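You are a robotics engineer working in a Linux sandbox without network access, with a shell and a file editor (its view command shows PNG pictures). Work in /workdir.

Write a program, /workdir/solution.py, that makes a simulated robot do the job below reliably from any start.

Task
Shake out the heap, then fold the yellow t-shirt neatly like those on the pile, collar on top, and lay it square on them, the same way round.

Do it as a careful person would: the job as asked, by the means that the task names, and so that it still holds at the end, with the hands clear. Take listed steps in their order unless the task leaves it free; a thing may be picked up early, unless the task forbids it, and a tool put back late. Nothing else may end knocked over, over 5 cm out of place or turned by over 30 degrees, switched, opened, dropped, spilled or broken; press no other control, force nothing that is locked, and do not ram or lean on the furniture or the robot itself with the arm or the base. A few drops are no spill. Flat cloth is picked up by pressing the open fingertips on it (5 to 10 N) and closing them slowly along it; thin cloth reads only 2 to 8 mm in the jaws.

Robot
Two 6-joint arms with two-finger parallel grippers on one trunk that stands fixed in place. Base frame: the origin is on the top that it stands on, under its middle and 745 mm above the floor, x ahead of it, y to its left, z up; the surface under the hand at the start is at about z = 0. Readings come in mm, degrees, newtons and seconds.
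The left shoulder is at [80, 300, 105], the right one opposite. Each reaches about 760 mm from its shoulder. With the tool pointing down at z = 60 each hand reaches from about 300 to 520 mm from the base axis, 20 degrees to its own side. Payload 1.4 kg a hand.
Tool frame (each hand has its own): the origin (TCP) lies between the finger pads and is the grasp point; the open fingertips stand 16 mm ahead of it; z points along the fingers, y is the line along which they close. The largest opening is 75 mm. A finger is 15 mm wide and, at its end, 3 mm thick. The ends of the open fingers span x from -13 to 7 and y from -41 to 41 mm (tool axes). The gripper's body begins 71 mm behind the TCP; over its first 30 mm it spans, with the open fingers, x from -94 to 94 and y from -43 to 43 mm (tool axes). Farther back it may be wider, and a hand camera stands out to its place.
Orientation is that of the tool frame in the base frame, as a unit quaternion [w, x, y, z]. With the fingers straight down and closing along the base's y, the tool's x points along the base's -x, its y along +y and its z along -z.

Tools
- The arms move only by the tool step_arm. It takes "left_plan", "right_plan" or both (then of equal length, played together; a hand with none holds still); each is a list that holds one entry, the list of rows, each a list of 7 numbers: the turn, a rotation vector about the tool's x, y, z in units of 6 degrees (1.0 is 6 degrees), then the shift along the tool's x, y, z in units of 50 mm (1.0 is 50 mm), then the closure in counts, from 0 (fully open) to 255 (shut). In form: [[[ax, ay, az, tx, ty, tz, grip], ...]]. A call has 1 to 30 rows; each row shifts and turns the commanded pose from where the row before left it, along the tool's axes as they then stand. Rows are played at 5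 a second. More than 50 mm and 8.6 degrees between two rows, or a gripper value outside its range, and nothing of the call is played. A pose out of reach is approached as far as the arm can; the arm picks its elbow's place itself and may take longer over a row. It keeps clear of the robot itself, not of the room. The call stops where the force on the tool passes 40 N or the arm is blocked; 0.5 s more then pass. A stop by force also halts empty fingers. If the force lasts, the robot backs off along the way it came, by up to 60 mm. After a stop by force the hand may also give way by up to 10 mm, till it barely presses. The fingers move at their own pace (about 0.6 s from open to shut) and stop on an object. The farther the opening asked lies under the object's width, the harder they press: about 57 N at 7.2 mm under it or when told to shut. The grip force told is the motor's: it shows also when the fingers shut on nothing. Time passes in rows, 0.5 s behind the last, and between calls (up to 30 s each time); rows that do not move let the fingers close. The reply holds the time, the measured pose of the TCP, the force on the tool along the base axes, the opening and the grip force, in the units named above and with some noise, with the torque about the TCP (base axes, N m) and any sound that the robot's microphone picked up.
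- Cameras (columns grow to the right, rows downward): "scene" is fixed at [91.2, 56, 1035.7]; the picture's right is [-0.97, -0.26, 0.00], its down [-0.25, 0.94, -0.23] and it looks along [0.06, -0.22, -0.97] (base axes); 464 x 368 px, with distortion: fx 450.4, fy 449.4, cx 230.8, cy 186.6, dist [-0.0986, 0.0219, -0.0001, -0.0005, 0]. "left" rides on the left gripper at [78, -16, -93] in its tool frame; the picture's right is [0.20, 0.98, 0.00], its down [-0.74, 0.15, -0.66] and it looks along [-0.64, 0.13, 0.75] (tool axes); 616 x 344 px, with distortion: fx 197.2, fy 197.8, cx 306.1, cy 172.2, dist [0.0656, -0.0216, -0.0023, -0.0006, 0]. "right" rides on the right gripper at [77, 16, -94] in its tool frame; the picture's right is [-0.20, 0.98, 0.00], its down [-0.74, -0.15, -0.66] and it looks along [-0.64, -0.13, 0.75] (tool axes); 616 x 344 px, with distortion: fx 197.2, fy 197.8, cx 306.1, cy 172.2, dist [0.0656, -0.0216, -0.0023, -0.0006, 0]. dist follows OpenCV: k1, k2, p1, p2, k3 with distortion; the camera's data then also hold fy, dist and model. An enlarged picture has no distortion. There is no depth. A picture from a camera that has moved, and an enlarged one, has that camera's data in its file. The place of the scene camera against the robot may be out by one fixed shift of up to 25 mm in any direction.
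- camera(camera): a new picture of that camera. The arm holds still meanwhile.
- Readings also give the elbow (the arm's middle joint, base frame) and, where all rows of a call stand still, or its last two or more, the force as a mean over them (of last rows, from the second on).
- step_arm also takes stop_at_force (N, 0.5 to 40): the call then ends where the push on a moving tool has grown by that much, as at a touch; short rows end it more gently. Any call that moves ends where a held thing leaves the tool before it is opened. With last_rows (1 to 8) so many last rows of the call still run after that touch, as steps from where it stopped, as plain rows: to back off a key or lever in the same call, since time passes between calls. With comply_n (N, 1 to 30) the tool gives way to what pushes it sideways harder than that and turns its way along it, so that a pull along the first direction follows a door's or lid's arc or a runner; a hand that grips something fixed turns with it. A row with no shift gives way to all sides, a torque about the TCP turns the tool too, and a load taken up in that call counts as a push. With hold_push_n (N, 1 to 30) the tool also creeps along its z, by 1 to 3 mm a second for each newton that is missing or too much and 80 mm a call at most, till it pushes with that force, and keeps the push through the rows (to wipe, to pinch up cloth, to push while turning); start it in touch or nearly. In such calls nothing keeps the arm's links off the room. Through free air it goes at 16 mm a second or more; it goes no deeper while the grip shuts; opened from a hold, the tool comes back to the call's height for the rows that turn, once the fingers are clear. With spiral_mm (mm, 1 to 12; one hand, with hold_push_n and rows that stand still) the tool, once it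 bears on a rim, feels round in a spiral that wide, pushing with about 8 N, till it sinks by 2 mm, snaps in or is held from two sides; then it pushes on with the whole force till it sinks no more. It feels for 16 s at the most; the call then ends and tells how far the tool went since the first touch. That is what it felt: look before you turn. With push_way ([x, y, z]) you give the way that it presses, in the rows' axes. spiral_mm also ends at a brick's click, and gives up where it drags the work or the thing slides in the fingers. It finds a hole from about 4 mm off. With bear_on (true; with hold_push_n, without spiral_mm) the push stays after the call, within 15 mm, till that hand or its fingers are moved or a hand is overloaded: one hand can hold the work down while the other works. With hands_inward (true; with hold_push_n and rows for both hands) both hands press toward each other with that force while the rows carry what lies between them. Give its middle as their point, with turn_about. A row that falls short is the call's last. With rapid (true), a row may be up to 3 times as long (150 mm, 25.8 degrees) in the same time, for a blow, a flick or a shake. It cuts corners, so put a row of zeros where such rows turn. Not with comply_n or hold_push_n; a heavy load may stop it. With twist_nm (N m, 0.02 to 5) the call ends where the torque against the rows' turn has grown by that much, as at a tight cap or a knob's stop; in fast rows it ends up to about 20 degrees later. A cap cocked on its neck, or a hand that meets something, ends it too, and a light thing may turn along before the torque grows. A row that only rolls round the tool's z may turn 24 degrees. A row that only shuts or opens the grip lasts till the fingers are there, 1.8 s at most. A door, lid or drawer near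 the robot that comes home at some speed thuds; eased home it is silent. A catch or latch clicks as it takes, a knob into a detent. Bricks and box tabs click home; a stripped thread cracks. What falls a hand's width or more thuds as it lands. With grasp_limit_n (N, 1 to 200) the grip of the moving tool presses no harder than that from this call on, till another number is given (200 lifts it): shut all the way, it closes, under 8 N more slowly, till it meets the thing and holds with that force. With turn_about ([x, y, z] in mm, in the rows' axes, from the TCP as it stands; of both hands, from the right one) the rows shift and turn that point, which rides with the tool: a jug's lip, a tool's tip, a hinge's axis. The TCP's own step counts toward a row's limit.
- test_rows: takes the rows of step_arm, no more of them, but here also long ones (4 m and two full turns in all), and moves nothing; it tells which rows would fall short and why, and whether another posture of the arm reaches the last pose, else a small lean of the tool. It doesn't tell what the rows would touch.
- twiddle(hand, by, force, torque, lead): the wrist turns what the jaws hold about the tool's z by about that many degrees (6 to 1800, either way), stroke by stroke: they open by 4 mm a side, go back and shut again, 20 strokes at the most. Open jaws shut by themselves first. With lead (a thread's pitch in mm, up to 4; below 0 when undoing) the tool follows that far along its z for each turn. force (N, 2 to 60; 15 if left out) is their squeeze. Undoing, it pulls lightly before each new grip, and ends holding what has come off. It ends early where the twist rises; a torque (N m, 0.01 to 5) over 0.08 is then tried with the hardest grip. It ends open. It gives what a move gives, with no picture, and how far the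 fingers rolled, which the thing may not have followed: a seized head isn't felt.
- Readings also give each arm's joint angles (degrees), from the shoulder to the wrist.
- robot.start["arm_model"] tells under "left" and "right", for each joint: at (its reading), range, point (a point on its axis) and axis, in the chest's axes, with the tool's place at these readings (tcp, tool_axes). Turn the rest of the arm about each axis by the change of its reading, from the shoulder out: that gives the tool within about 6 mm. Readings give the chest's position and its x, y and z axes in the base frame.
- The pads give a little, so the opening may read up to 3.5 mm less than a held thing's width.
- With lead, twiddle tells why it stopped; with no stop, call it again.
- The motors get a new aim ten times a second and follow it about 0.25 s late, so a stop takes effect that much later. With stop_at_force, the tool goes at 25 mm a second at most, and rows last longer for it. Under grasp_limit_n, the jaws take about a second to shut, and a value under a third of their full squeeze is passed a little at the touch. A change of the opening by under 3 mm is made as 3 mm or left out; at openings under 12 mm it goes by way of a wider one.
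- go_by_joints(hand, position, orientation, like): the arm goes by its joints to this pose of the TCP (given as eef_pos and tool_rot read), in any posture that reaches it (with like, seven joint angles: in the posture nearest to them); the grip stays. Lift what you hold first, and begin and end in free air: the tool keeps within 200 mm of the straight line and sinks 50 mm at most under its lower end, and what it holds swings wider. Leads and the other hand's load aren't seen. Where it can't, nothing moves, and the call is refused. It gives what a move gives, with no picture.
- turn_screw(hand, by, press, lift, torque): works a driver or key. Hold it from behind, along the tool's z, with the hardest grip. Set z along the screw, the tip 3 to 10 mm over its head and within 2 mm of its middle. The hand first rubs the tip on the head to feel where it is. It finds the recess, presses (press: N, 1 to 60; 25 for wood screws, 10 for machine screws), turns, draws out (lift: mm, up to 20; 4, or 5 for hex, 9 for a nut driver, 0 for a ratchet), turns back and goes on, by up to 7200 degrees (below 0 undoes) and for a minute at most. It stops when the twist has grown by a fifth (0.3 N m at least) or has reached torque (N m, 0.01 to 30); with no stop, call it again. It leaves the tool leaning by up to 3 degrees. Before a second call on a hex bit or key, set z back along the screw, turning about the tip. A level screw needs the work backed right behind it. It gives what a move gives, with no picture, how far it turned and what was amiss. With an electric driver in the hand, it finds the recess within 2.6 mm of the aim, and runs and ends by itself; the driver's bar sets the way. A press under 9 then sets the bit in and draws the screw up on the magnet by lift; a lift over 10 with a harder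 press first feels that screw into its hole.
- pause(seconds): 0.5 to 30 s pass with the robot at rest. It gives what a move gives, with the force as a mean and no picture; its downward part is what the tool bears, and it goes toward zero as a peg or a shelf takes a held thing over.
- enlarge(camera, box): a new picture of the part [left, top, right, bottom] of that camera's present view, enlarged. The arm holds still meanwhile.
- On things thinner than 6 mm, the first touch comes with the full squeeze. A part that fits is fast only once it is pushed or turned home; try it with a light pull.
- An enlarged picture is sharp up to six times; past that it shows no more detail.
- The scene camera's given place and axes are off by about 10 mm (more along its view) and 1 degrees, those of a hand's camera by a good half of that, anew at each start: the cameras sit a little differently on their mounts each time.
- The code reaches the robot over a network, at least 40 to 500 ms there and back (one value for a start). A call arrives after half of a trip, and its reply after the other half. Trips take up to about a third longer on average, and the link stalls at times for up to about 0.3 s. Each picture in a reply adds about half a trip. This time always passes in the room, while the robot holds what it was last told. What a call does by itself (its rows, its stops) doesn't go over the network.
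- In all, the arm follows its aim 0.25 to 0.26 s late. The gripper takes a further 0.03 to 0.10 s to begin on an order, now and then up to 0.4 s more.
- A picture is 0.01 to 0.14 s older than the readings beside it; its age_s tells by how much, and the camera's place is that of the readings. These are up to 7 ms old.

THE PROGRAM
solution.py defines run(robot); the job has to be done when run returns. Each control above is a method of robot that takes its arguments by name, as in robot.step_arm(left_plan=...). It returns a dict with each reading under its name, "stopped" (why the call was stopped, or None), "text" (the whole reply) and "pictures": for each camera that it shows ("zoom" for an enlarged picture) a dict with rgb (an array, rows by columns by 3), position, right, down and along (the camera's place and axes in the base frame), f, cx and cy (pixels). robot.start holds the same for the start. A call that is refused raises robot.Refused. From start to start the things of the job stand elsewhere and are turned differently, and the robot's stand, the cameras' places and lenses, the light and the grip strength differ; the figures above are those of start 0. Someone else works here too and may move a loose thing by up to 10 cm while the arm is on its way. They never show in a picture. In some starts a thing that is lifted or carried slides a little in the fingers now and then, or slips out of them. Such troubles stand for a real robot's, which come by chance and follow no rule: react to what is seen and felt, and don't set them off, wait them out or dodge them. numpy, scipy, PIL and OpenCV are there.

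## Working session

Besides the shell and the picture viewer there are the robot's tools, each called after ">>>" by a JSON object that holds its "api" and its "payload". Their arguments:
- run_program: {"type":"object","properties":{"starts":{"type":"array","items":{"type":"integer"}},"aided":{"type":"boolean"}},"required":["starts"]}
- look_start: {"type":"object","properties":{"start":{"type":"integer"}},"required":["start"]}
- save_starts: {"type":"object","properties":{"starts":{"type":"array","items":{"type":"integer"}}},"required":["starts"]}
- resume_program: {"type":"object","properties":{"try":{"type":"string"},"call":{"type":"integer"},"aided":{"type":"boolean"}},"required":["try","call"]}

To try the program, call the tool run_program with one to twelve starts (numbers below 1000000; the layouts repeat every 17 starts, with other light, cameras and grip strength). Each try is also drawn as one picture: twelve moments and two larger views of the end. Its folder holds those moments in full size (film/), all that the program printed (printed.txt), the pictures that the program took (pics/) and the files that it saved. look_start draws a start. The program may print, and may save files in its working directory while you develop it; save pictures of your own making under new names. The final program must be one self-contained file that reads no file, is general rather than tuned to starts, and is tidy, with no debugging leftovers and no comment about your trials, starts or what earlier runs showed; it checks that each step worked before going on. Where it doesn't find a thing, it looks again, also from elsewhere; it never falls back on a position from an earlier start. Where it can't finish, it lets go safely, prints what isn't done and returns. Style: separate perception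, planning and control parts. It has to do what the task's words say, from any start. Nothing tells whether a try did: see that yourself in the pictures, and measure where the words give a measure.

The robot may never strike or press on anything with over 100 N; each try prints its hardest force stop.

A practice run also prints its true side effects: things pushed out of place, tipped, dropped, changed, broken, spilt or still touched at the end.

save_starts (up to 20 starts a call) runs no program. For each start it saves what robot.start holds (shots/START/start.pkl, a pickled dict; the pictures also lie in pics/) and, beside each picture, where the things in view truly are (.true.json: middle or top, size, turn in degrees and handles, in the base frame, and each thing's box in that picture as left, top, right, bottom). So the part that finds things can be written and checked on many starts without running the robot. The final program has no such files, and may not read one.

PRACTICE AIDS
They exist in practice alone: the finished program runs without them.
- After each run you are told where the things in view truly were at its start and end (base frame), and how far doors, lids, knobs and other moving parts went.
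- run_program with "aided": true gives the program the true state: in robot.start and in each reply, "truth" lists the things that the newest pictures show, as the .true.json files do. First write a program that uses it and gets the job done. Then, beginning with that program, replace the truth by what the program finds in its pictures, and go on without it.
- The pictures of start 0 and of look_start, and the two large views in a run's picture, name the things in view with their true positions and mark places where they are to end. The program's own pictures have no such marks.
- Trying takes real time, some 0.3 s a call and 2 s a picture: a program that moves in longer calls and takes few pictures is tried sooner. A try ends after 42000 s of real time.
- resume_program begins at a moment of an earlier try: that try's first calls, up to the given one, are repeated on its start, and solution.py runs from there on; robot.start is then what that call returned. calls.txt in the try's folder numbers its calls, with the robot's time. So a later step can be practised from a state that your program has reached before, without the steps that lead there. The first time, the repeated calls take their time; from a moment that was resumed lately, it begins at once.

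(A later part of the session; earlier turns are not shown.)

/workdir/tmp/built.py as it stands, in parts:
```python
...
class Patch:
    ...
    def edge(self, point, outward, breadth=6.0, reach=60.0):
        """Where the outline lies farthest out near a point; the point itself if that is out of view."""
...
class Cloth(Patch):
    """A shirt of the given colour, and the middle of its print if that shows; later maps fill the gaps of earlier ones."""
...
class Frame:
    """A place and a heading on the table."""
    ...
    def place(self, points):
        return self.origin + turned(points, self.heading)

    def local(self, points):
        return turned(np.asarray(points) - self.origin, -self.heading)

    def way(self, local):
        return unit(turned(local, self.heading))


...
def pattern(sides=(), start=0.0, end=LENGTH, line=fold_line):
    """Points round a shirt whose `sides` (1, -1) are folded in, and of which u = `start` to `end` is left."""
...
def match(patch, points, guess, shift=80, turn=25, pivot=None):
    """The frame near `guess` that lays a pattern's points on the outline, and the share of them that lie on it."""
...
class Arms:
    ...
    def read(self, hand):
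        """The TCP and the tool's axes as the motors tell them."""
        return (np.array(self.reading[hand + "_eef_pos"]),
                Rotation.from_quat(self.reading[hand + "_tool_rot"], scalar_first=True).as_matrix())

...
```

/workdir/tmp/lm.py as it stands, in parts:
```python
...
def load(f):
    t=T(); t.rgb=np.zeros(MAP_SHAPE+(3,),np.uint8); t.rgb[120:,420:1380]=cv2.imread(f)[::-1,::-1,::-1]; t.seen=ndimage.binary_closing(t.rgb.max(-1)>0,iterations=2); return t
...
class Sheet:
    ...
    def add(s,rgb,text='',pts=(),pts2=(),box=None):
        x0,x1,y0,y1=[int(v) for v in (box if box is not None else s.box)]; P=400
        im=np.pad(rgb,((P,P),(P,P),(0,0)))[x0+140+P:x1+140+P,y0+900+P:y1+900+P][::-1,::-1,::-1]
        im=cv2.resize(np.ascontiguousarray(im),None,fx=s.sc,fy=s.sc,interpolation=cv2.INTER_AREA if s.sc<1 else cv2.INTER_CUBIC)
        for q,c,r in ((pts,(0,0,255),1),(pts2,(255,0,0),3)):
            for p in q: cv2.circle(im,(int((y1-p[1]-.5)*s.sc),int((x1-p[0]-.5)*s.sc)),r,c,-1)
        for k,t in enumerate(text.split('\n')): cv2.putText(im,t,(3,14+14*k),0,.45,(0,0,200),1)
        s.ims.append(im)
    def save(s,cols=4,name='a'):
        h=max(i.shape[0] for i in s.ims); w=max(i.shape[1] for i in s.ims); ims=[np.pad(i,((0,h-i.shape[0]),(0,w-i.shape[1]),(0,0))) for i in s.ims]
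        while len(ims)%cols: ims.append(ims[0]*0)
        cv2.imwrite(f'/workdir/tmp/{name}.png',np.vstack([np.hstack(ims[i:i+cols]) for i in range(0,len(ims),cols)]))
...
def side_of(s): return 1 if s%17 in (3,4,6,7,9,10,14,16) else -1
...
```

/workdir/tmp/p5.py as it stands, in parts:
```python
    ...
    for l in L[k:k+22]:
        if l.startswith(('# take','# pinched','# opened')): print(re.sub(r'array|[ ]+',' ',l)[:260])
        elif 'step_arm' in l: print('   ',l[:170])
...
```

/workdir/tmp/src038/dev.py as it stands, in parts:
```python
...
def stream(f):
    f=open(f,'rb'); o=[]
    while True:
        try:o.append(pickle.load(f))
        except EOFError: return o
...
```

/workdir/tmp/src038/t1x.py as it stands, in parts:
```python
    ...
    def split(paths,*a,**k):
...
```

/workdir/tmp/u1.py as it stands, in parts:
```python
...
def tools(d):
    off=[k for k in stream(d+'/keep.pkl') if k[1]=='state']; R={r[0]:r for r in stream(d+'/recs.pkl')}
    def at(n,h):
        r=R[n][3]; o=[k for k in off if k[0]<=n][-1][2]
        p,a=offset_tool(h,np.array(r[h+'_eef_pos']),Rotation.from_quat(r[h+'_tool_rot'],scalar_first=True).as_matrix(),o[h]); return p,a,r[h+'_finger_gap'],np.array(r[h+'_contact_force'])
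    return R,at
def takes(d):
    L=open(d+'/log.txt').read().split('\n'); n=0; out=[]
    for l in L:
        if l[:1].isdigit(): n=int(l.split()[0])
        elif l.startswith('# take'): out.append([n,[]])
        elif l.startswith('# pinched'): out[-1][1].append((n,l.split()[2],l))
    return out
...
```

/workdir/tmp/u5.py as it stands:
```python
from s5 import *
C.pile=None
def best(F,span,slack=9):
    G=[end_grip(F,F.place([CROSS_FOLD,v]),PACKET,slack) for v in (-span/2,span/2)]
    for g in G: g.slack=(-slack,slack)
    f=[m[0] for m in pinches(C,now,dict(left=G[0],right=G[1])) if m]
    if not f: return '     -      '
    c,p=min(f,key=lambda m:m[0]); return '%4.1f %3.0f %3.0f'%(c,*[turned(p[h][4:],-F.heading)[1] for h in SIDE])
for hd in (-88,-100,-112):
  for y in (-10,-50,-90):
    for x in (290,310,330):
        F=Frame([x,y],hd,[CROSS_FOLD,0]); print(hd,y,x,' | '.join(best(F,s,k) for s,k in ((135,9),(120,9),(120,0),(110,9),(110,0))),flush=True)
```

```bash
cd /workdir/tmp; time python u5.py; cat ../src/f_station.py
```

```text
-88 -10 290      -       |      -       |      -       |      -       |      -      
-88 -10 310  6.9  46   2 |      -       |      -       |      -       |      -      
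-88 -10 330      -       |      -       |      -       |      -       |      -      
-88 -50 290  5.6  46   2 |  7.0  46  -6 |      -       |      -       |      -      
-88 -50 310  6.4  46   2 |  7.0  46  -6 |      -       |      -       |      -      
-88 -50 330  6.9  46   2 |      -       |      -       |      -       |      -      
-88 -90 290  5.5  33 -14 |  7.0  41 -14 |      -       |      -       |      -      
-88 -90 310  6.7  41  -6 |      -       |      -       |      -       |      -      
-88 -90 330      -       |      -       |      -       |      -       |      -      
-100 -10 290      -       |      -       |      -       |      -       |      -      
-100 -10 310      -       |      -       |      -       |      -       |      -      
-100 -10 330  7.2  46   2 |      -       |      -       |      -       |      -      
-100 -50 290      -       |      -       |      -       |      -       |      -      
-100 -50 310      -       |  6.9  46  -6 |      -       |      -       |      -      
-100 -50 330  6.8  46   2 |  7.5  46  -6 |      -       |      -       |      -      
-100 -90 290  4.0  38 -14 |  6.1  46  -6 |  6.7  44 -12 |  6.8  46 -14 |      -      
-100 -90 310  5.6  38 -14 |  6.8  46  -6 |  7.3  44 -12 |  7.0  46 -14 |      -      
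-100 -90 330  5.5  46   2 |  6.9  46  -6 |      -       |      -       |      -      
-112 -10 290      -       |  8.1  33 -22 |      -       |  9.2  41 -22 |      -      
-112 -10 310  5.5  33 -14 |  7.5  41 -14 |      -       |  7.5  44 -14 |      -      
-112 -10 330  6.8  46   2 |  7.6  46  -6 |      -       |  9.5  46 -14 |      -      
-112 -50 290  9.4  25 -22 |      -       |      -       |      -       |      -      
-112 -50 310  5.3  33 -14 |  7.0  41 -14 |      -       |  6.9  44 -14 |      -      
-112 -50 330  6.2  46  -6 |  6.9  46  -6 |      -       |  9.5  46 -14 |      -      
-112 -90 290  5.6  25 -22 |      -       |      -       |      -       |      -      
-112 -90 310  4.2  36 -14 |  6.2  46  -6 |  6.6  44 -12 |  6.7  46 -14 |      -      
-112 -90 330  5.3  38 -14 |  6.7  46 -14 |  7.7  44 -12 |  6.9  46 -14 |      -      
from d_calib import *
from e_arms import *
from i_plans import *
# =============================================================================
# Control: looking and calibrating
# =============================================================================

GLANCES = ((380, 320, 90, 40), (360, 310, 105, 45), (380, 280, 45, 20))
SPOTS = ((385, 250, None), (370, 250, -90), (460, 240, 0), (470, 180, None), (430, 110, 80), (480, -40, -40),
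         (320, -130, 30), (270, 30, -20), (380, 20, -90))


class Station:
    """The robot's senses and its basic moves."""

    def __init__(self, robot):
        self.robot = robot
        self.arms = Arms(robot)
        self.cell = self.arms.cell
        self.calibration = Calibration(View(robot.start["pictures"]["scene"]))

    def travel(self, targets, height=130.0, opening=None):
        """Brings empty hands to new poses over the top of what lies on the table."""
        for more in (0.0, 60.0):
            legs = self.cell.route(self.arms.now, targets, height + more)
            if legs is None:
                break
            with contextlib.suppress(Bumped):
                for paths in legs:
                    self.arms.play(paths, opening)
                return
        raise NoWay(f"no clear path for the {' and '.join(targets)} hand")

    def rise(self, hands, height=60.0):
        """Moves the hands straight up, or down if the height is below 0, as far as there is room."""
        for share in (1.0, 0.6, 0.3):
            with contextlib.suppress(NoWay):
                return self.arms.move({hand: [self.arms.now[hand] + share * height * UP] for hand in hands}, pace=20.0)

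    def park(self, hands=tuple(SIDE)):
        away = {hand: park_pose(hand) for hand in hands if abs(self.arms.now[hand] - park_pose(hand)).max() > 25}
        if away:
            self.travel(away)

    def stand_clear(self, hand):
        """Takes both hands away from the pile while it stands before this one."""
        self.travel({hand: pose([300, 480 * SIDE[hand]], 170, 40 * SIDE[hand], 20), OTHER[hand]: park_pose(OTHER[hand])}, 170)

    def withdraw(self):
        self.travel({hand: park_pose(hand) + 100 * (side == self.cell.open_side) * UP for hand, side in SIDE.items()}, 170,
                    dict.fromkeys(SIDE, OPEN))

    def other_arm(self, hand):
        return self.cell.obstacle(OTHER[hand], self.arms.now[OTHER[hand]])

    def picture(self, camera):
        return self.robot.camera(camera=camera)["pictures"][camera]

    def scene(self):
        return self.calibration.scene_view(self.picture("scene"))

    def zoom(self, scene, middle, scale):
        half = scene.size / scale / 2
        middle = np.clip(middle, half, scene.size - half)
        box = [int(round(v)) for v in (*(middle - half), *(middle + half))]
        return self.calibration.scene_view(self.robot.enlarge(camera="scene", box=box)["pictures"]["zoom"])

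    def hand_view(self, hand):
        return self.calibration.hand_view(self.picture(hand), hand, self.arms.read(hand), self.arms.gap(hand))

    def view_from_above(self, hand, point, radius=PILE_RADIUS):
        for target in viewing_poses(self.cell, hand, point, radius, self.other_arm(hand)):
            with contextlib.suppress(NoWay):
                self.travel({hand: target}, 190, {hand: 0.0})
                return self.hand_view(hand)
        raise NoWay("the hand's camera cannot get over what it should see")

    def scene_map(self, colour, z, scale=3.2):
        """The level z, from the scene picture and enlarged tiles of the shirt of that colour."""
        scene = self.scene()
        pixels = scene.pixels(at_height(Cloth([TableMap([scene], z)], colour).outline, z))
        low, high = np.maximum(pixels.min(0) - 6, 0), np.minimum(pixels.max(0) + 6, scene.size)
        counts = np.ceil((high - low) / (scene.size / scale - 3)).astype(int)
        tiles = [self.zoom(scene, low + (high - low) * (np.array(tile) + 0.5) / counts, scale) for tile in np.ndindex(*counts)]
        return TableMap([scene, *tiles], z)

    def look(self, z=4.0):
        """The yellow shirt on the table; a hand's camera shows what the scene camera's view cuts off."""
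        self.park()
        maps = [self.scene_map(yellow, z)]
        cloth = Cloth(maps)
        for _ in range(2):
            cut = cloth.outline[largest_patch(~lookup(cloth.seen, cloth.outline))]
            if len(cut) < 25:
                break
            point = cut.mean(0) + 30 * unit(cut.mean(0) - cloth.centre)
            hand = "left" if point[1] + 100 * self.cell.open_side > 0 else "right"
            with contextlib.suppress(NoWay):
                maps.append(TableMap([self.view_from_above(hand, point, 70.0)], z))
                cloth = Cloth(maps)
                self.park()
        return cloth

    def look_at_pile(self, hand, place, colour, z):
        """The top shirt of the pile near a place; that hand's camera shows what the scene camera cannot."""
        maps, rim = [], place + PILE_RADIUS * direction(np.arange(0, 360, 30)).T
        if abs(place[1]) < 380:
            with contextlib.suppress(Setback):
                self.stand_clear(hand)
                maps.append(self.scene_map(colour, z))
        if not maps or not lookup(maps[0].seen, rim).all():
            maps.append(TableMap([self.view_from_above(hand, place)], z))
        return Cloth(maps, colour)

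    def spot_pile(self):
        """Glances to both sides with the hand cameras; gives the hand on the pile's side and about where the pile is."""
        for x, y, spin, way in GLANCES:
            self.travel({hand: np.array([x, y * side, 150, spin * side, *(60 * direction(way * side))])
                         for hand, side in SIDE.items()})
            found = {hand: patch_in(View(self.picture(hand)), pink, PILE_TOP + 20) for hand in SIDE}
            self.robot.note('spotted', found)  # DEV
            hand = max(found, key=lambda hand: found[hand][0])
            if found[hand][0] > 3000:
                way = found[hand][1] - foot(hand)
                return hand, foot(hand) + np.clip(np.linalg.norm(way), 300, 400) * unit(way)
        raise Setback("the pile is nowhere to be seen")

    def touch_table(self, hand):
        """Lowers the shut fingers until they meet the table."""
        above = self.arms.now[hand] - (tips_of(self.arms.now[hand])[2] - 34) * UP
        if self.arms.now[hand][2] > above[2] + 10:
            self.arms.move({hand: [above]}, pace=20.0, firm=[0])
        self.arms.play({hand: above - np.linspace(0, tips_of(above)[2] + 16, 12)[:, None] * UP}, stop_at_force=6)
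        tcp, axes = self.arms.read(hand)
        if self.arms.reading["stopped"] and tcp[2] + FINGERTIP * axes[2, 2] < 30:
            self.calibration.add_touch(hand, (tcp, axes))

    def sight_fingertips(self, hand, scene):
        tool, tip = self.arms.read(hand), tips_of(self.arms.now[hand])
        if scene.shows(tip, 4):
            zoom = self.zoom(scene, scene.pixels(tip), 4.5)
            pixel = find_fingertips(zoom, *tool)
            if pixel is not None:
                self.calibration.add_sighting(hand, tool, zoom.rays(pixel)[0])

    def calibrate(self, pile):
        """Shows the fingertips to the scene camera and touches the table with them, clear of shirt and pile."""
        self.park()
        scene = self.scene()
        cloth = Cloth([TableMap([scene])])
        for hand, side in SIDE.items():
            for x, y, way in SPOTS:
                spot = np.array([x, y * side])
                bare = lookup(cloth.inside, spot) < -85
                tip = np.array([*spot, (36.0 if way is None else 70.0) if bare else 150.0])
                if way is None:
                    target = on_tips(pose(spot, tip[2], bearing(spot - foot(hand)), 6.0)) if bare else None
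                else:
                    target = showing_pose(self.cell, hand, tip, way * side, scene.position, self.other_arm(hand))
                if target is None:
                    continue
                balls = self.cell.obstacle(hand, target)[0]
                over = np.maximum(lookup(cloth.inside, balls) + 30, PILE_RADIUS - np.linalg.norm(balls[:, :2] - pile, axis=1))
                if bare and ((balls[:, 2] - BALL_RADII < 100) & (over + BALL_RADII > 0))[:-1].any():
                    bare, target = False, target + (150.0 - tip[2]) * UP
                with contextlib.suppress(Setback):
                    self.travel({hand: target}, opening={hand: 0.0})
                    if way is not None:
                        self.sight_fingertips(hand, scene)
                    if bare:
                        self.touch_table(hand)
            self.park([hand])
        self.calibration.fit()
        self.arms.set_offsets(self.calibration.offsets)

    def survey(self, cloth, frame, count):
        """Betters the calibration by looking at the shirt's flat edge with the hands' cameras."""
        points, outward = flat_edge(cloth, frame)
        if len(points) < 25:
            return
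        shots = {hand: [] for hand in SIDE}
        for hand in SIDE:
            for target in survey_poses(self.cell, hand, self.arms.now, points, outward, count):
                with contextlib.suppress(NoWay):
                    self.travel({hand: target}, 90, {hand: OPEN})
                    shots[hand].append((self.arms.read(hand), self.picture(hand)))
            self.park([hand])
        self.calibration.add_survey(shots, points, outward)
        self.arms.set_offsets(self.calibration.offsets)
        self.robot.keep('state', self.cell.offsets, self.calibration.values)  # DEV
        self.robot.note('survey', [len(e) for e in self.calibration.evidence.values()], self.calibration.values * Calibration.SPREAD)  # DEV
real	0m1.483s
user	0m1.629s
sys	0m0.040s
```

```bash
cd /workdir/tmp; python q1.py 038 178,181,185,172,179,184 0.6; cp a.png b.png; python u1.py 038 178,181,185,172,037/153,037/154,037/158,037/165 h2 2.0 | cut -c1-220
```

```text
178 l  [g51 z4/-1 F3] [g51 z3/-2 F11] [g31 z2/-2 F15] [g4 z2/1 F5] lag -5.6 gap 4.2 [ -1.3 -16.8   5. ]
178 r  [g45 z0/5 F11] [g29 z-2/0 F23] [g29 z-1/2 F17] [g28 z0/3 F5] [g4 z2/3 F2] lag -13.4 gap 3.6 [12.1  7.8  5.1]
181 l  [g50 z6/2 F14] [g32 z1/-0 F26] [g32 z1/1 F20] [g32 z2/2 F14] [g32 z7/4 F-0] [g0 z3/3 F-0] lag 0.1 gap 0.0 [-0.2 -0.2  5.4]
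181 l  [g12 z5/3 F1] [g63 z8/1 F21] [g63 z9/2 F17] [g39 z2/-1 F27] [g39 z3/2 F22] [g39 z2/2 F14] [g39 z4/2 F7] [g3 z4/4 F1] lag -1.0 gap 2.9 [ 6.4 -4.5  6.8]
181 r  [g51 z-0/4 F18] [g51 z0/5 F12] [g31 z-3/-1 F25] [g31 z-1/-0 F22] [g31 z-1/-0 F12] [g31 z-0/1 F8] [g0 z-2/-2 F19] lag 23.7 gap 0.0 [-19.8 -13.6   0.8]
181 r  [g12 z-2/-1 F21] [g63 z-0/3 F17] [g37 z-3/-2 F22] [g38 z-1/0 F20] [g2 z1/1 F7] lag -8.0 gap 2.5 [ 9.8 11.8  3.7]
185 l  [g51 z5/1 F16] [g51 z5/1 F9] [g29 z3/0 F15] [g3 z3/3 F4] lag -1.0 gap 3.2 [-1.2 -5.7  6.1]
185 r  [g47 z1/5 F0] [g47 z0/5 F12] [g28 z-2/-1 F29] [g29 z0/1 F14] [g29 z0/1 F10] [g3 z1/2 F2] lag -2.1 gap 2.7 [2.3 0.  3.9]
185 r  [g12 z0/3 F3] [g59 z0/9 F12] [g37 z-2/2 F26] [g38 z-2/1 F21] [g38 z-0/2 F17] [g37 z0/3 F0] [g2 z5/5 F1] lag -3.8 gap 2.1 [7.8 6.8 7.2]
172 l  [g51 z4/0 F13] [g32 z-0/-2 F21] [g31 z2/0 F16] [g3 z2/1 F3] lag 0.8 gap 2.7 [-2.5 -3.1  4.7]
172 l  [g12 z2/0 F4] [g62 z7/0 F18] [g62 z7/1 F12] [g40 z1/-2 F26] [g40 z1/-1 F18] [g40 z2/1 F13] [g3 z3/2 F2] lag 0.7 gap 2.7 [ 3.8 -5.   5.5]
172 r  [g48 z-1/4 F2] [g48 z-3/3 F4] [g48 z-3/2 F12] [g30 z-6/-3 F22] [g30 z-4/-2 F19] [g30 z-3/-1 F11] [g2 z-2/-2 F2] lag -5.1 gap 1.9 [ 4.9  1.5 -0.4]
172 r  [g12 z-2/0 F3] [g60 z-3/7 F5] [g60 z-3/6 F13] [g37 z-5/-1 F22] [g37 z-4/-1 F20] [g38 z-3/-1 F10] [g37 z-3/-1 F8] [g1 z-1/-0 F-0] lag -1.5 gap 1.1 [6.3 4.1 1.1]
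153 l  [g45 z7/3 F2] [g45 z4/0 F5] [g45 z4/-0 F10] [g29 z-1/-3 F22] [g29 z-1/-2 F18] [g29 z1/-0 F10] [g3 z2/1 F3] lag 1.0 gap 2.9 [-1.5 -2.9  3.6]
153 r  [g45 z-0/5 F12] [g28 z-3/0 F20] [g28 z-1/2 F17] [g4 z2/3 F5] lag -12.3 gap 4.5 [10.7  9.9  5.2]
154 l  [g46 z4/-0 F11] [g28 z-1/-4 F24] [g29 z2/-1 F17] [g3 z2/1 F4] lag -5.0 gap 3.4 [ 3.5 -6.9  4.7]
154 r  [g50 z-2/2 F24] [g50 z-0/4 F14] [g32 z-3/-1 F27] [g32 z-2/-1 F20] [g32 z-0/-0 F9] [g32 z-0/-0 F11] [g0 z-1/-1 F19] lag 27.0 gap 0.0 [-23.5 -13.9   2.1]
154 r  [g12 z-1/0 F17] [g63 z-2/1 F26] [g63 z-0/3 F15] [g39 z-2/-1 F21] [g39 z-1/1 F11] [g2 z1/1 F2] lag -1.3 gap 2.2 [6.  5.  3.9]
158 l  [g48 z2/-2 F22] [g48 z4/-1 F16] [g30 z-1/-3 F29] [g30 z-2/-2 F21] [g30 z-1/-1 F16] [g30 z6/3 F-0] [g1 z1/1 F-0] lag -0.0 gap 0.7 [1.  1.8 4.2]
158 l  [g13 z3/0 F-0] [g59 z8/1 F7] [g59 z8/0 F14] [g37 z1/-3 F28] [g37 z-0/-2 F21] [g37 z1/-1 F17] [g36 z10/4 F0] [g1 z3/3 F-0] lag -1.7 gap 1.4 [ 3.4 -3.5  6. ]
158 r  [g60 z-2/2 F26] [g60 z0/4 F20] [g60 z1/6 F6] [g60 z1/5 F13] [g37 z-1/1 F20] [g37 z1/2 F12] [g2 z2/3 F4] lag 0.5 gap 2.4 [-1.1  0.9  5.4]
158 r  [g12 z2/4 F1] [g71 z1/8 F13] [g45 z-1/1 F21] [g45 z1/3 F12] [g4 z3/4 F4] lag -2.3 gap 3.8 [5.2 3.1 6.2]
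165 l  [g51 z8/4 F1] [g51 z6/2 F1] [g51 z4/0 F13] [g31 z3/-1 F17] [g3 z4/3 F4] lag 2.6 gap 2.9 [ -8.8 -12.3   6.4]
165 r  [g48 z2/7 F12] [g27 z2/7 F9] [g4 z2/3 F8] lag -16.3 gap 4.0 [12.8 13.   5.2]
```

View /workdir/tmp/b.png

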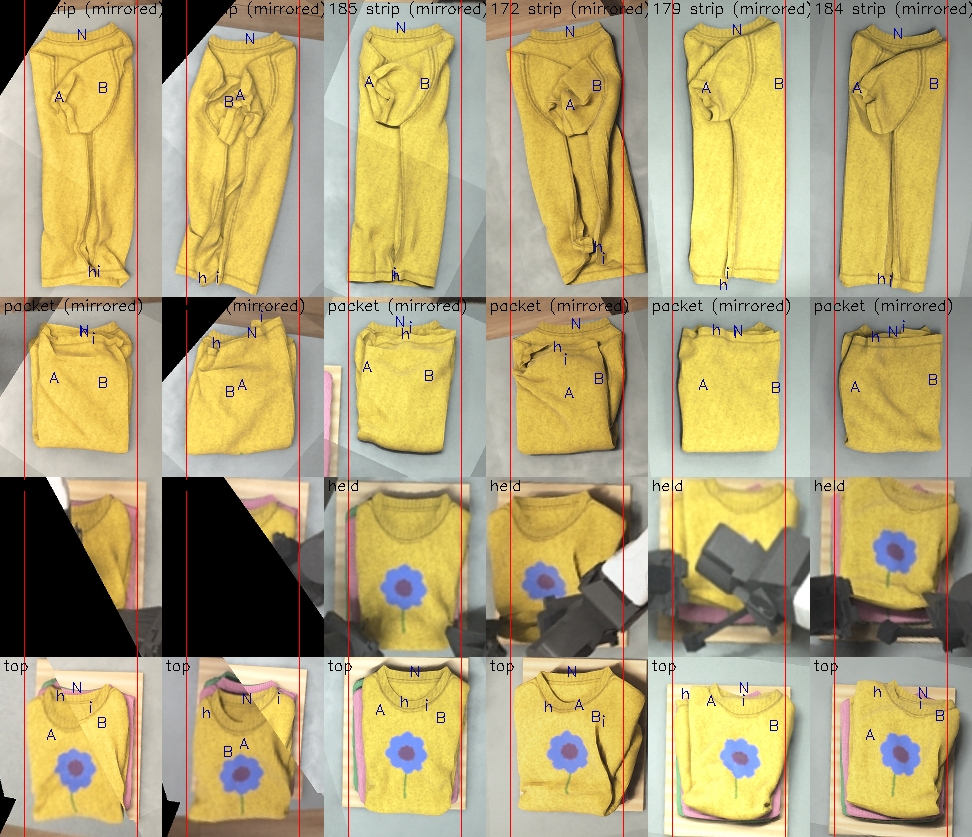

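View /workdir/tmp/a.png

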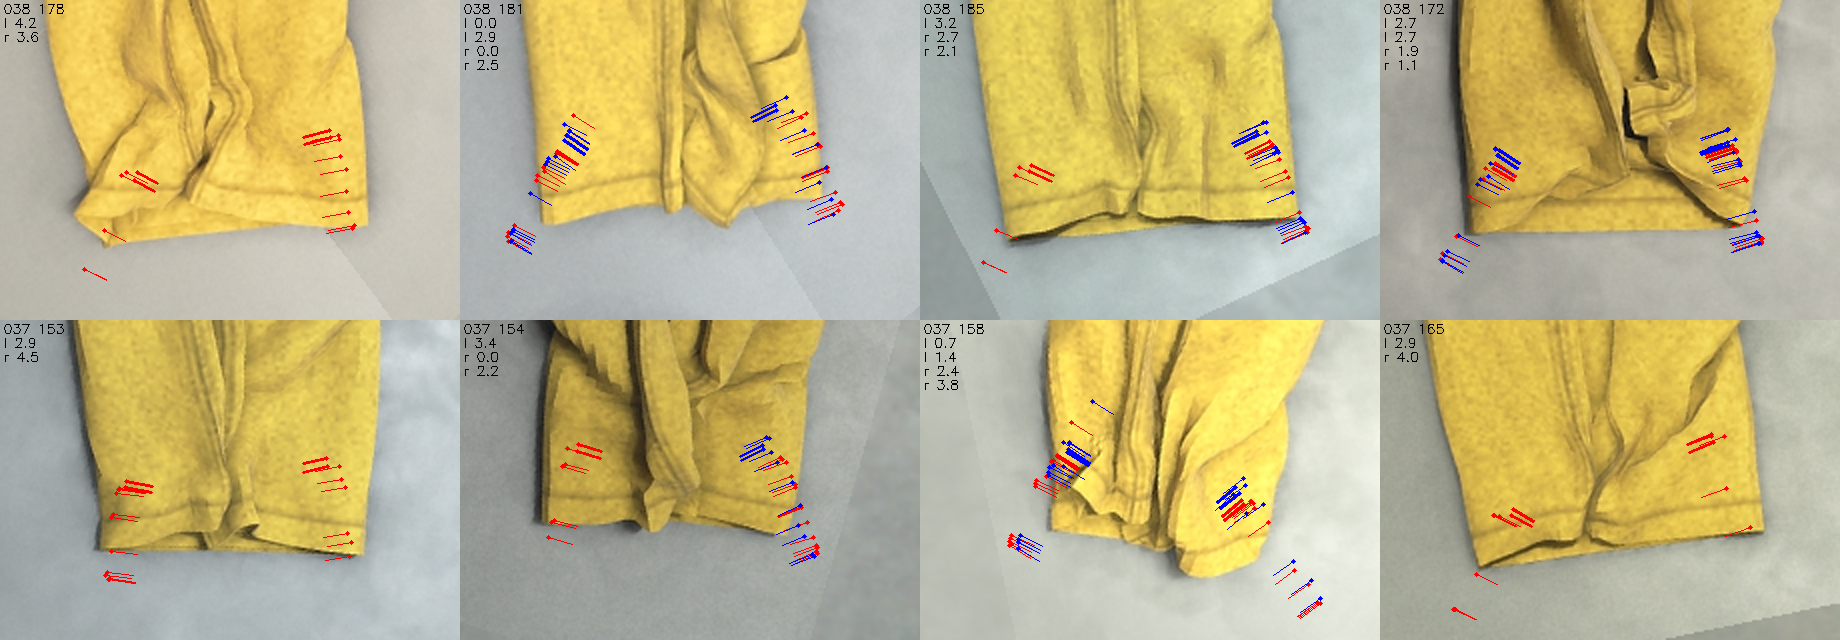

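```bash
cd /workdir/tmp; cat > v3.py <<'E'
# v3.py RUN starts : maps from the last flat lay to the packet, with the side-fold grips and releases
from u1 import *
S=Sheet(float(sys.argv[3]) if len(sys.argv)>3 else .62,(110,640,-290,290)); cols=0
for s in sys.argv[2].split(','):
    run=sys.argv[1]
    if '/' in s: run,s=s.split('/')
    d=f'/workdir/runs/{run}_start{s}'; R,at=tools(d); M=[m for m in stream(d+'/maps.pkl') if m[0][8:-4] in ('hem','side','tuck','sidehang','rehang')]
    k=max(i for i,m in enumerate(M) if m[0][8:-4]=='hem'); M=M[k:][:3]; T=takes(d)
    for i,m in enumerate(M):
        n=int(m[0][4:7]); nx=int(M[i+1][0][4:7]) if i+1<len(M) else n; pts=[]; rel=[]
        for t in T:
            if n<=t[0]<nx and t[1]:
                e=t[1][-1][0]
                for h in {p[1] for p in t[1]}:
                    p,a,g,F=at(e,h); pts.append((p+16*a[:,2])[:2])
                    ks=[k for k in range(e+1,e+12) if R[k][1]=='step_arm' and h+'_plan' in R[k][2] and R[k][2][h+'_plan'][0][-1][6]==255]
                    if ks: p,a,g,F=at(ks[-1],h); rel.append((p+16*a[:,2])[:2])
        S.add(load(d+'/'+m[0]).rgb,f'{s} {m[0][4:-4]}',list(m[2][1])+[r+o for r in rel for o in ((0,0),(2,0),(-2,0),(0,2),(0,-2))],pts)
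    for _ in range(3-len(M)): S.ims.append(S.ims[-1]*0)
S.save(6)
E
python v3.py 038 172,178,181,185,037/154,037/158,037/153,037/165 0.56; grep -h "^# take\|^# corrected\|^# pinched\|^# located" ../runs/038_start172/log.txt | tail -32 | cut -c1-330 | head -18
```

```text
# located hem [151.8  -3.2] -0.2 0.74 138280.0
# take {'left': array([ 177.5, -133.7,   16.6,   -9.2,   13.1,    6. ]), 'right': array([ 451.2, -209.6,   16. ,   -0.2,   36. ,    7.9])} {'right': array([438.1,  20.8,  28.4,  17.8,  39.8,  -6.1]), 'left': array([180.6,  -3.6,  24.4,  17.8,   3.3, -49.4])}
# pinched right Scoop 38 lag 2.5 gap 1.9 [ 7.4 -2.6  1.2]
# pinched left Scoop 38 lag 3.5 gap 3.0 [-2.2 -3.2  0.5]
# corrected 1.0 {'right': array([0., 0.]), 'left': array([0., 0.])}
# located side [142.4   2.4] -1.3 0.95 108450.0
# take {'left': array([454.7, 194.3,  16.2, -10.3,   2.5,  -8.6]), 'right': array([174.4, 130.6,  16.6, -37.3, -14.4,   0.9])} {'left': array([430. , -22.1,  29.7,   7.7,  27.7,   3.7]), 'right': array([165.6,   4.3,  28.9,  43.7,   7.8,  32.4])}
# pinched left Scoop 38 lag 4.4 gap 1.9 [-4.5  5.3 -4.9]
# pinched right Scoop 38 lag 7.7 gap 3.8 [2.1 8.1 0.2]
# corrected 1.0 {'left': array([0., 0.]), 'right': array([0., 0.])}
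# located side [130.   -6.2] 0.4 0.9 70141.0
# take {'left': array([500.2,  79.3,  16.8,   0.4,  20.1,  -7.9])} {'left': array([482. ,  43.7,  24.4, -49.6,  44.3,  22. ])}
# pinched left Scoop 33 lag 2.4 gap 3.0 [ 1.1  2.4 -2. ]
# corrected 1.0 {'left': array([0., 0.])}
# located tuck [127.9  -4.2] -1.0 0.94 69327.0
# take {'left': array([ 164.6,   64.6,   15.8, -118. ,   -6.3,  -37.4]), 'right': array([164.1, -67.2,  16.6, 107. ,   5.6,  22.6])} {'left': array([516.4,  55.7,  32.3, -73. ,  12.9, -42.1]), 'right': array([510.1, -85.7,  33.7,  67. ,  10.9,  25.8])}
# pinched left Scoop 45 lag 0.8 gap 2.7 [-2.5 -3.1  4.7]
# pinched right Scoop 45 lag -5.1 gap 1.9 [ 4.9  1.5 -0.4]
```

View /workdir/tmp/a.png

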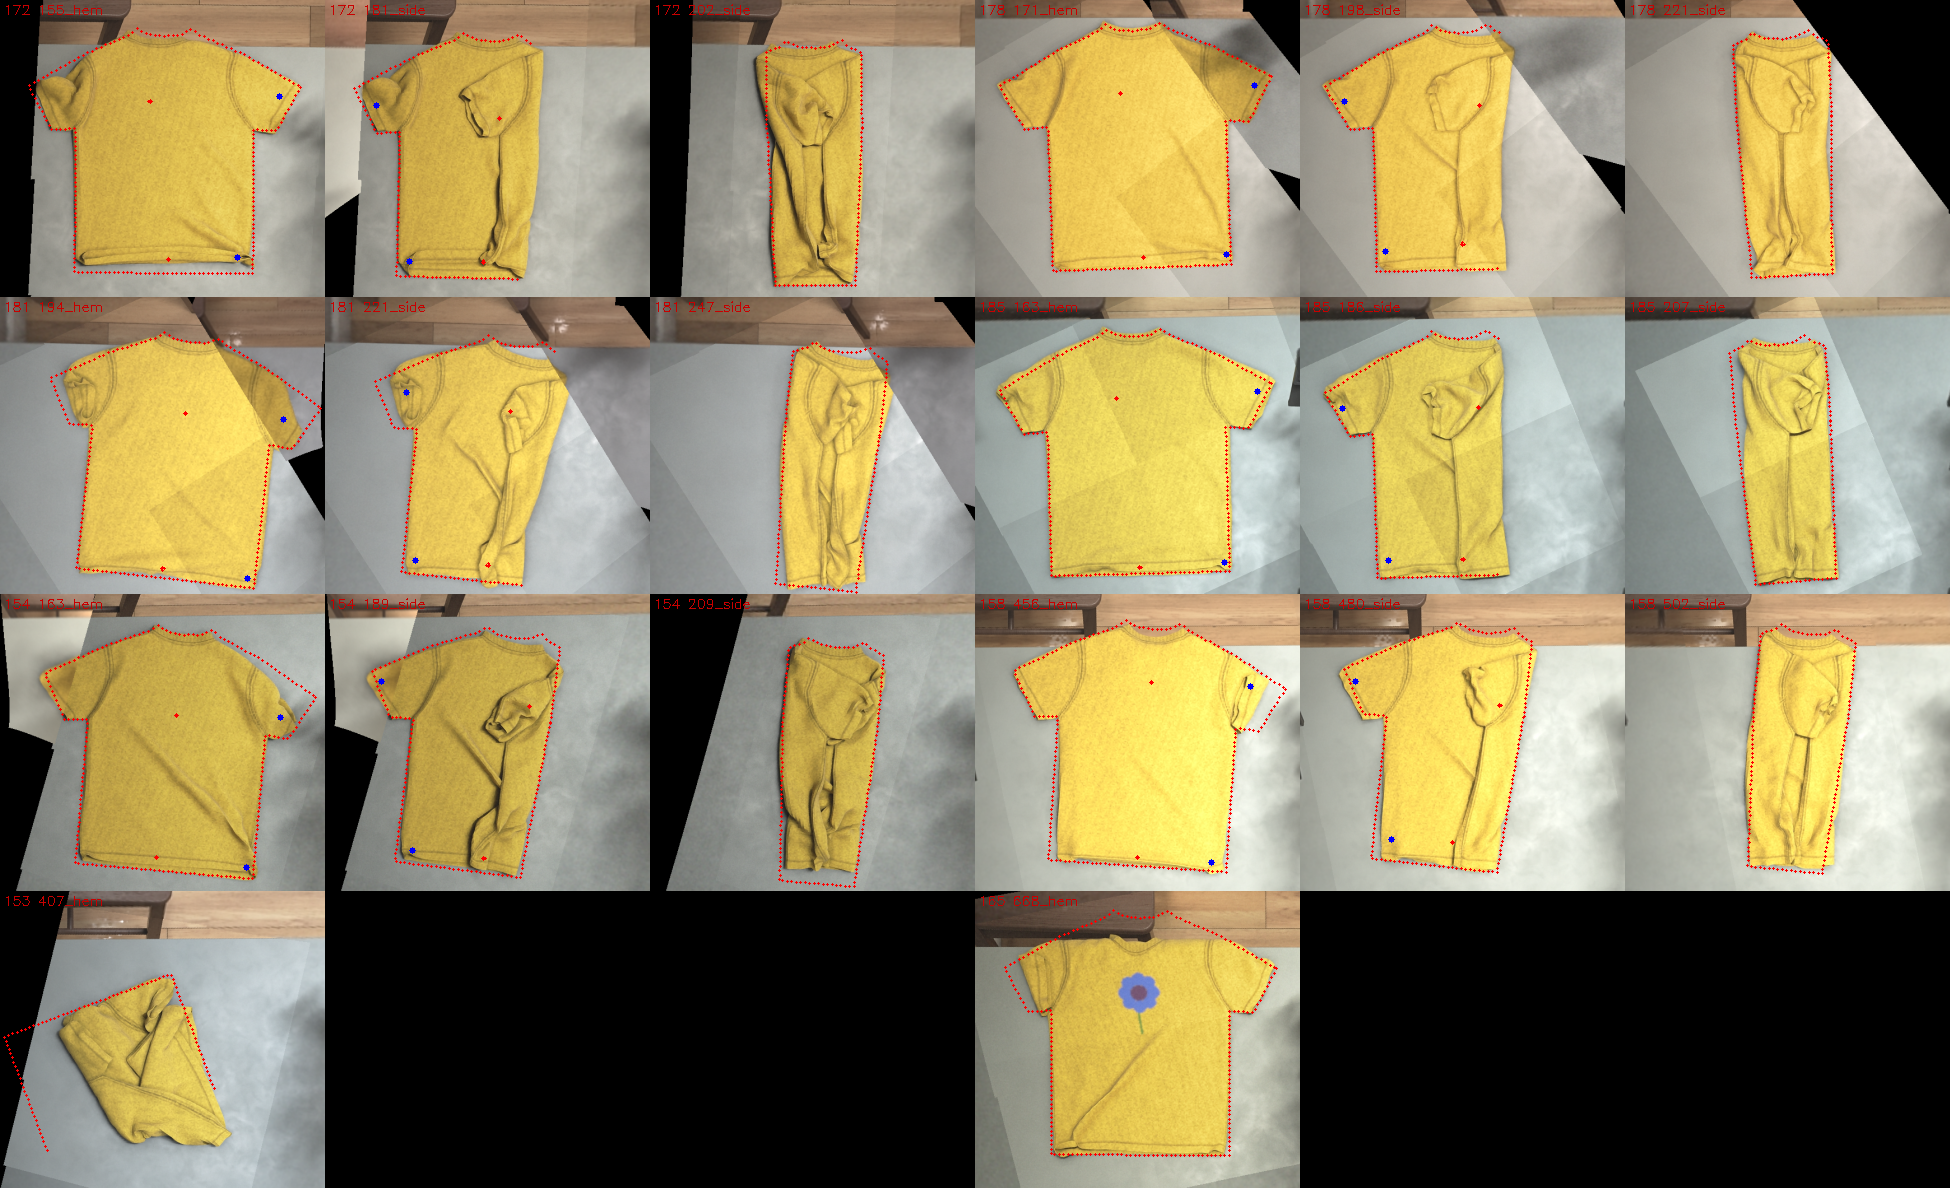

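```bash
cd /workdir/tmp; cat > v4.py <<'E'
from u1 import *
import re
ims=[]
for d in sorted(glob.glob('/workdir/runs/038_*')+glob.glob('/workdir/runs/037_*')):
    M=[m for m in stream(d+'/maps.pkl') if m[0][8:-4]=='hem']; L=open(d+'/log.txt').read().split('\n'); n=0; ev=[]
    for l in L:
        if l[:1].isdigit(): n=int(l.split()[0])
        elif l.startswith(('# opened','# pinched','# take','# located hem')): ev.append((n,l))
    seen=set()
    for m in M:
        k=int(m[0][4:7]); tk=[e for e in ev if e[0]<=k and e[1].startswith('# take')][-1]
        if tk[0] in seen: continue
        seen.add(tk[0]); E=[e[1] for e in ev if tk[0]<=e[0]<=k]; t=load(d+'/'+m[0]); c=Cloth([t])
        F,fit=match(c,pattern(),Frame([155,0],0))
        if fit<.55 or abs(F.heading)>14: continue
        U,_=match(c,pattern()[(pattern()[:,0]>60)],F,10,5)
        us=[U.local(c.edge(U.place([10,v]),U.way([-1,0]),3.,45.))[0] for v in (-140,-70,0,70,140)]
        op=[e for e in E if e.startswith('# opened')]; pin=[re.search(r'pinched (.).*lag (\S+) gap (\S+)',e).groups() for e in E if e.startswith('# pinched')]
        print(d[-12:],k,'LR'[side_of(int(d.split('start')[1]))<0],'fit %.2f'%fit,np.round(us).astype(int),op[0][2:] if op else '',' '.join('%s%s/%s'%p for p in pin))
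        o=F.place([20,0]).astype(int); im=np.ascontiguousarray(t.rgb[o[0]+100:o[0]+190,o[1]+720:o[1]+1080][::-1,::-1,::-1]); cv2.putText(im,d[-3:]+' %d'%k,(120,14),0,.45,(0,0,200),1); ims.append(im)
while len(ims)%4: ims.append(ims[0]*0)
cv2.imwrite('a.png',np.vstack([np.hstack(ims[i:i+4]) for i in range(0,len(ims),4)]))
E
python v4.py
```

```text
037_start153 124 R fit 0.87 [-1 -2 -3 -1 -1] opened 34 [2.2, 1.9] l0.6/2.2 r10.0/1.9
037_start154 125 R fit 0.87 [-4 -1  0  2  5] opened 34 [2.2, 2.2] l7.7/2.5 r6.0/2.2
037_start156 123 L fit 0.91 [ 6  1 -1 -3  2] opened 34 [2.6, 1.8] l3.4/2.9 r5.8/1.9
037_start156 396 L fit 0.77 [10  1  3  1 -5] opened 34 [1.9, 1.8] l11.8/2.1 r18.8/1.9
037_start157 199 L fit 0.84 [2 0 1 0 2] opened 48 [1.9, 2.4] l20.5/1.9 r-1.0/2.6
037_start157 279 L fit 0.68 [10 -4 -2  1  2] opened 34 [1.7, 1.2] l7.9/1.9 r14.9/2.9
037_start157 432 L fit 0.77 [ 1  6  4  2 -4] opened 20 [1.9, 2.6] l6.5/1.9 r15.8/2.6
037_start157 632 L fit 0.85 [5 0 0 0 2] opened 34 [3.4, 2.9] l27.6/0.0 r-5.4/3.6 l12.4/3.6
037_start158 119 R fit 0.93 [1 0 2 4 5] opened 20 [2.4, 2.4] l4.0/2.8 r6.6/2.8
037_start158 439 R fit 0.59 [11 12 12  9 14] opened 8 [2.4, 1.8] l6.7/2.4 r17.1/2.1
037_start158 456 R fit 0.80 [-2  2  3  5  3] opened 20 [2.4, 1.8] l3.2/4.5 r-15.6/2.1
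037_start159 119 L fit 0.99 [ 5  3  2  0 -1] opened 48 [1.7, 2.6] l9.7/3.5 r4.2/2.6
037_start160 130 L fit 0.88 [ 6  7  5  2 -3] opened 34 [3.5, 2.0] l1.7/4.0 r7.2/2.2
037_start160 449 L fit 0.81 [15 10  7  0  1] opened 48 [3.1, 1.7] l19.0/1.4 r0.5/1.9 l8.3/6.0
037_start162 113 L fit 0.74 [28 31 30 27 14] opened 8 [4.0, 1.9] l8.1/4.4 r-0.0/1.9
037_start162 523 L fit 0.86 [ 3  0  1  0 -2] opened 34 [1.7, 2.7] l10.2/1.7 r0.9/3.0
037_start162 639 L fit 0.84 [-8 -9  4 17 27] opened 48 [1.7, 2.7] l26.6/0.0 r-0.7/2.9 l16.8/1.9
037_start162 661 L fit 0.88 [-12  -7  -2   0  15] opened 34 [3.4, 2.7] l-5.3/7.0 r13.9/3.0
037_start162 744 L fit 0.74 [ 12   0   2  -1 -10] opened 34 [1.3, 3.2] l11.9/2.1 r28.3/3.4
037_start163 121 L fit 0.91 [ 2  0 -1 -3 -2] opened 34 [2.6, 2.2] l2.4/2.9 r5.6/2.3
037_start163 358 L fit 0.79 [16  5  7  5  5] opened 34 [2.7, 1.8] l-0.3/6.1 r4.1/2.0
037_start163 651 L fit 0.77 [22  9 11 10  0] opened 48 [2.9, 1.8] l5.3/2.9 r1.7/1.8
037_start165 150 R fit 0.81 [13  3  4  5  6] opened 20 [1.8, 2.9] l-3.8/2.5 r12.8/1.4 r11.8/3.2
037_start165 668 R fit 0.75 [3 4 6 8 2] opened 8 [2.5, 1.8] l2.9/3.2 r10.5/2.2
037_start167 246 L fit 0.77 [30 16 11  0 -1] opened 34 [2.0, 1.6] l12.3/2.0 r5.5/1.6 r5.2/3.5
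037_start167 491 L fit 0.71 [36 21 15  5 -2] opened 20 [3.1, 2.3] l4.3/3.5 r0.0/2.7
037_start169 224 L fit 0.79 [ 4  5 10 13 14] opened 48 [1.7, 1.4] l6.3/1.7 r5.0/2.0
037_start169 436 L fit 0.77 [19 16 10  5 -2] opened 20 [2.0, 2.2] l12.8/2.2 r11.0/2.5
037_start169 498 L fit 0.73 [1 3 5 6 3] opened 20 [2.2, 2.2] l13.0/2.2 r18.9/2.5
037_start169 535 L fit 0.75 [11 15 11  7 -2] opened 8 [2.2, 2.8] l1.2/2.5 r2.3/2.8
037_start169 876 L fit 0.59 [10 10 53 30  5] opened 48 [3.1, 1.7] l-4.4/3.1 r5.3/2.0
038_start172 120 R fit 0.73 [22 23 21 20 17] opened 8 [1.9, 1.5] l-0.4/2.3 r13.7/1.9
038_start173 123 L fit 0.96 [ 0 -5 -6 -8 -3] opened 20 [3.1, 1.8] l4.2/3.9 r7.7/2.1
038_start174 125 L fit 0.99 [1 1 1 0 6] opened 20 [2.6, 1.9] l8.8/2.6 r0.4/1.9
038_start176 123 L fit 1.00 [-3 -3 -3 -3  1] opened 20 [1.6, 1.6] l7.2/2.2 r2.9/2.2
038_start177 126 L fit 0.93 [-2 -3 -5 -4  0] opened 20 [2.8, 1.6] l2.1/3.0 r6.9/1.8
038_start178 132 R fit 1.00 [-3 -5 -5 -3 -4] opened 20 [2.8, 1.7] l3.3/2.8 r10.7/2.0
038_start179 135 L fit 0.65 [42 38 30 24  9] opened 8 [2.8, 1.5] l9.4/3.2 r2.7/0.0 r3.8/2.0
038_start180 139 L fit 0.84 [10  6  5  4  8] opened 8 [2.1, 1.8] l7.7/2.2 r3.9/1.8
038_start181 129 R fit 0.61 [-17 -21 -21 -20 -22] opened 48 [2.2, 1.6] l5.0/2.5 r8.8/1.8
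038_start181 194 R fit 0.83 [-2  1  7  4 -7] opened 34 [2.3, 1.6] l1.7/2.5 r-1.0/0.0 r-2.1/1.6
038_start184 124 L fit 0.97 [-3 -2 -1 -1  6] opened 8 [1.8, 1.8] l13.8/1.8 r0.7/1.8
038_start185 128 R fit 0.96 [-6 -9 -9 -8 -7] opened 48 [2.2, 1.6] l-3.7/2.4 r11.9/1.8
038_start186 120 L fit 0.97 [-4 -5 -5 -5 -1] opened 20 [2.2, 1.7] l3.6/2.4 r4.3/1.9
```

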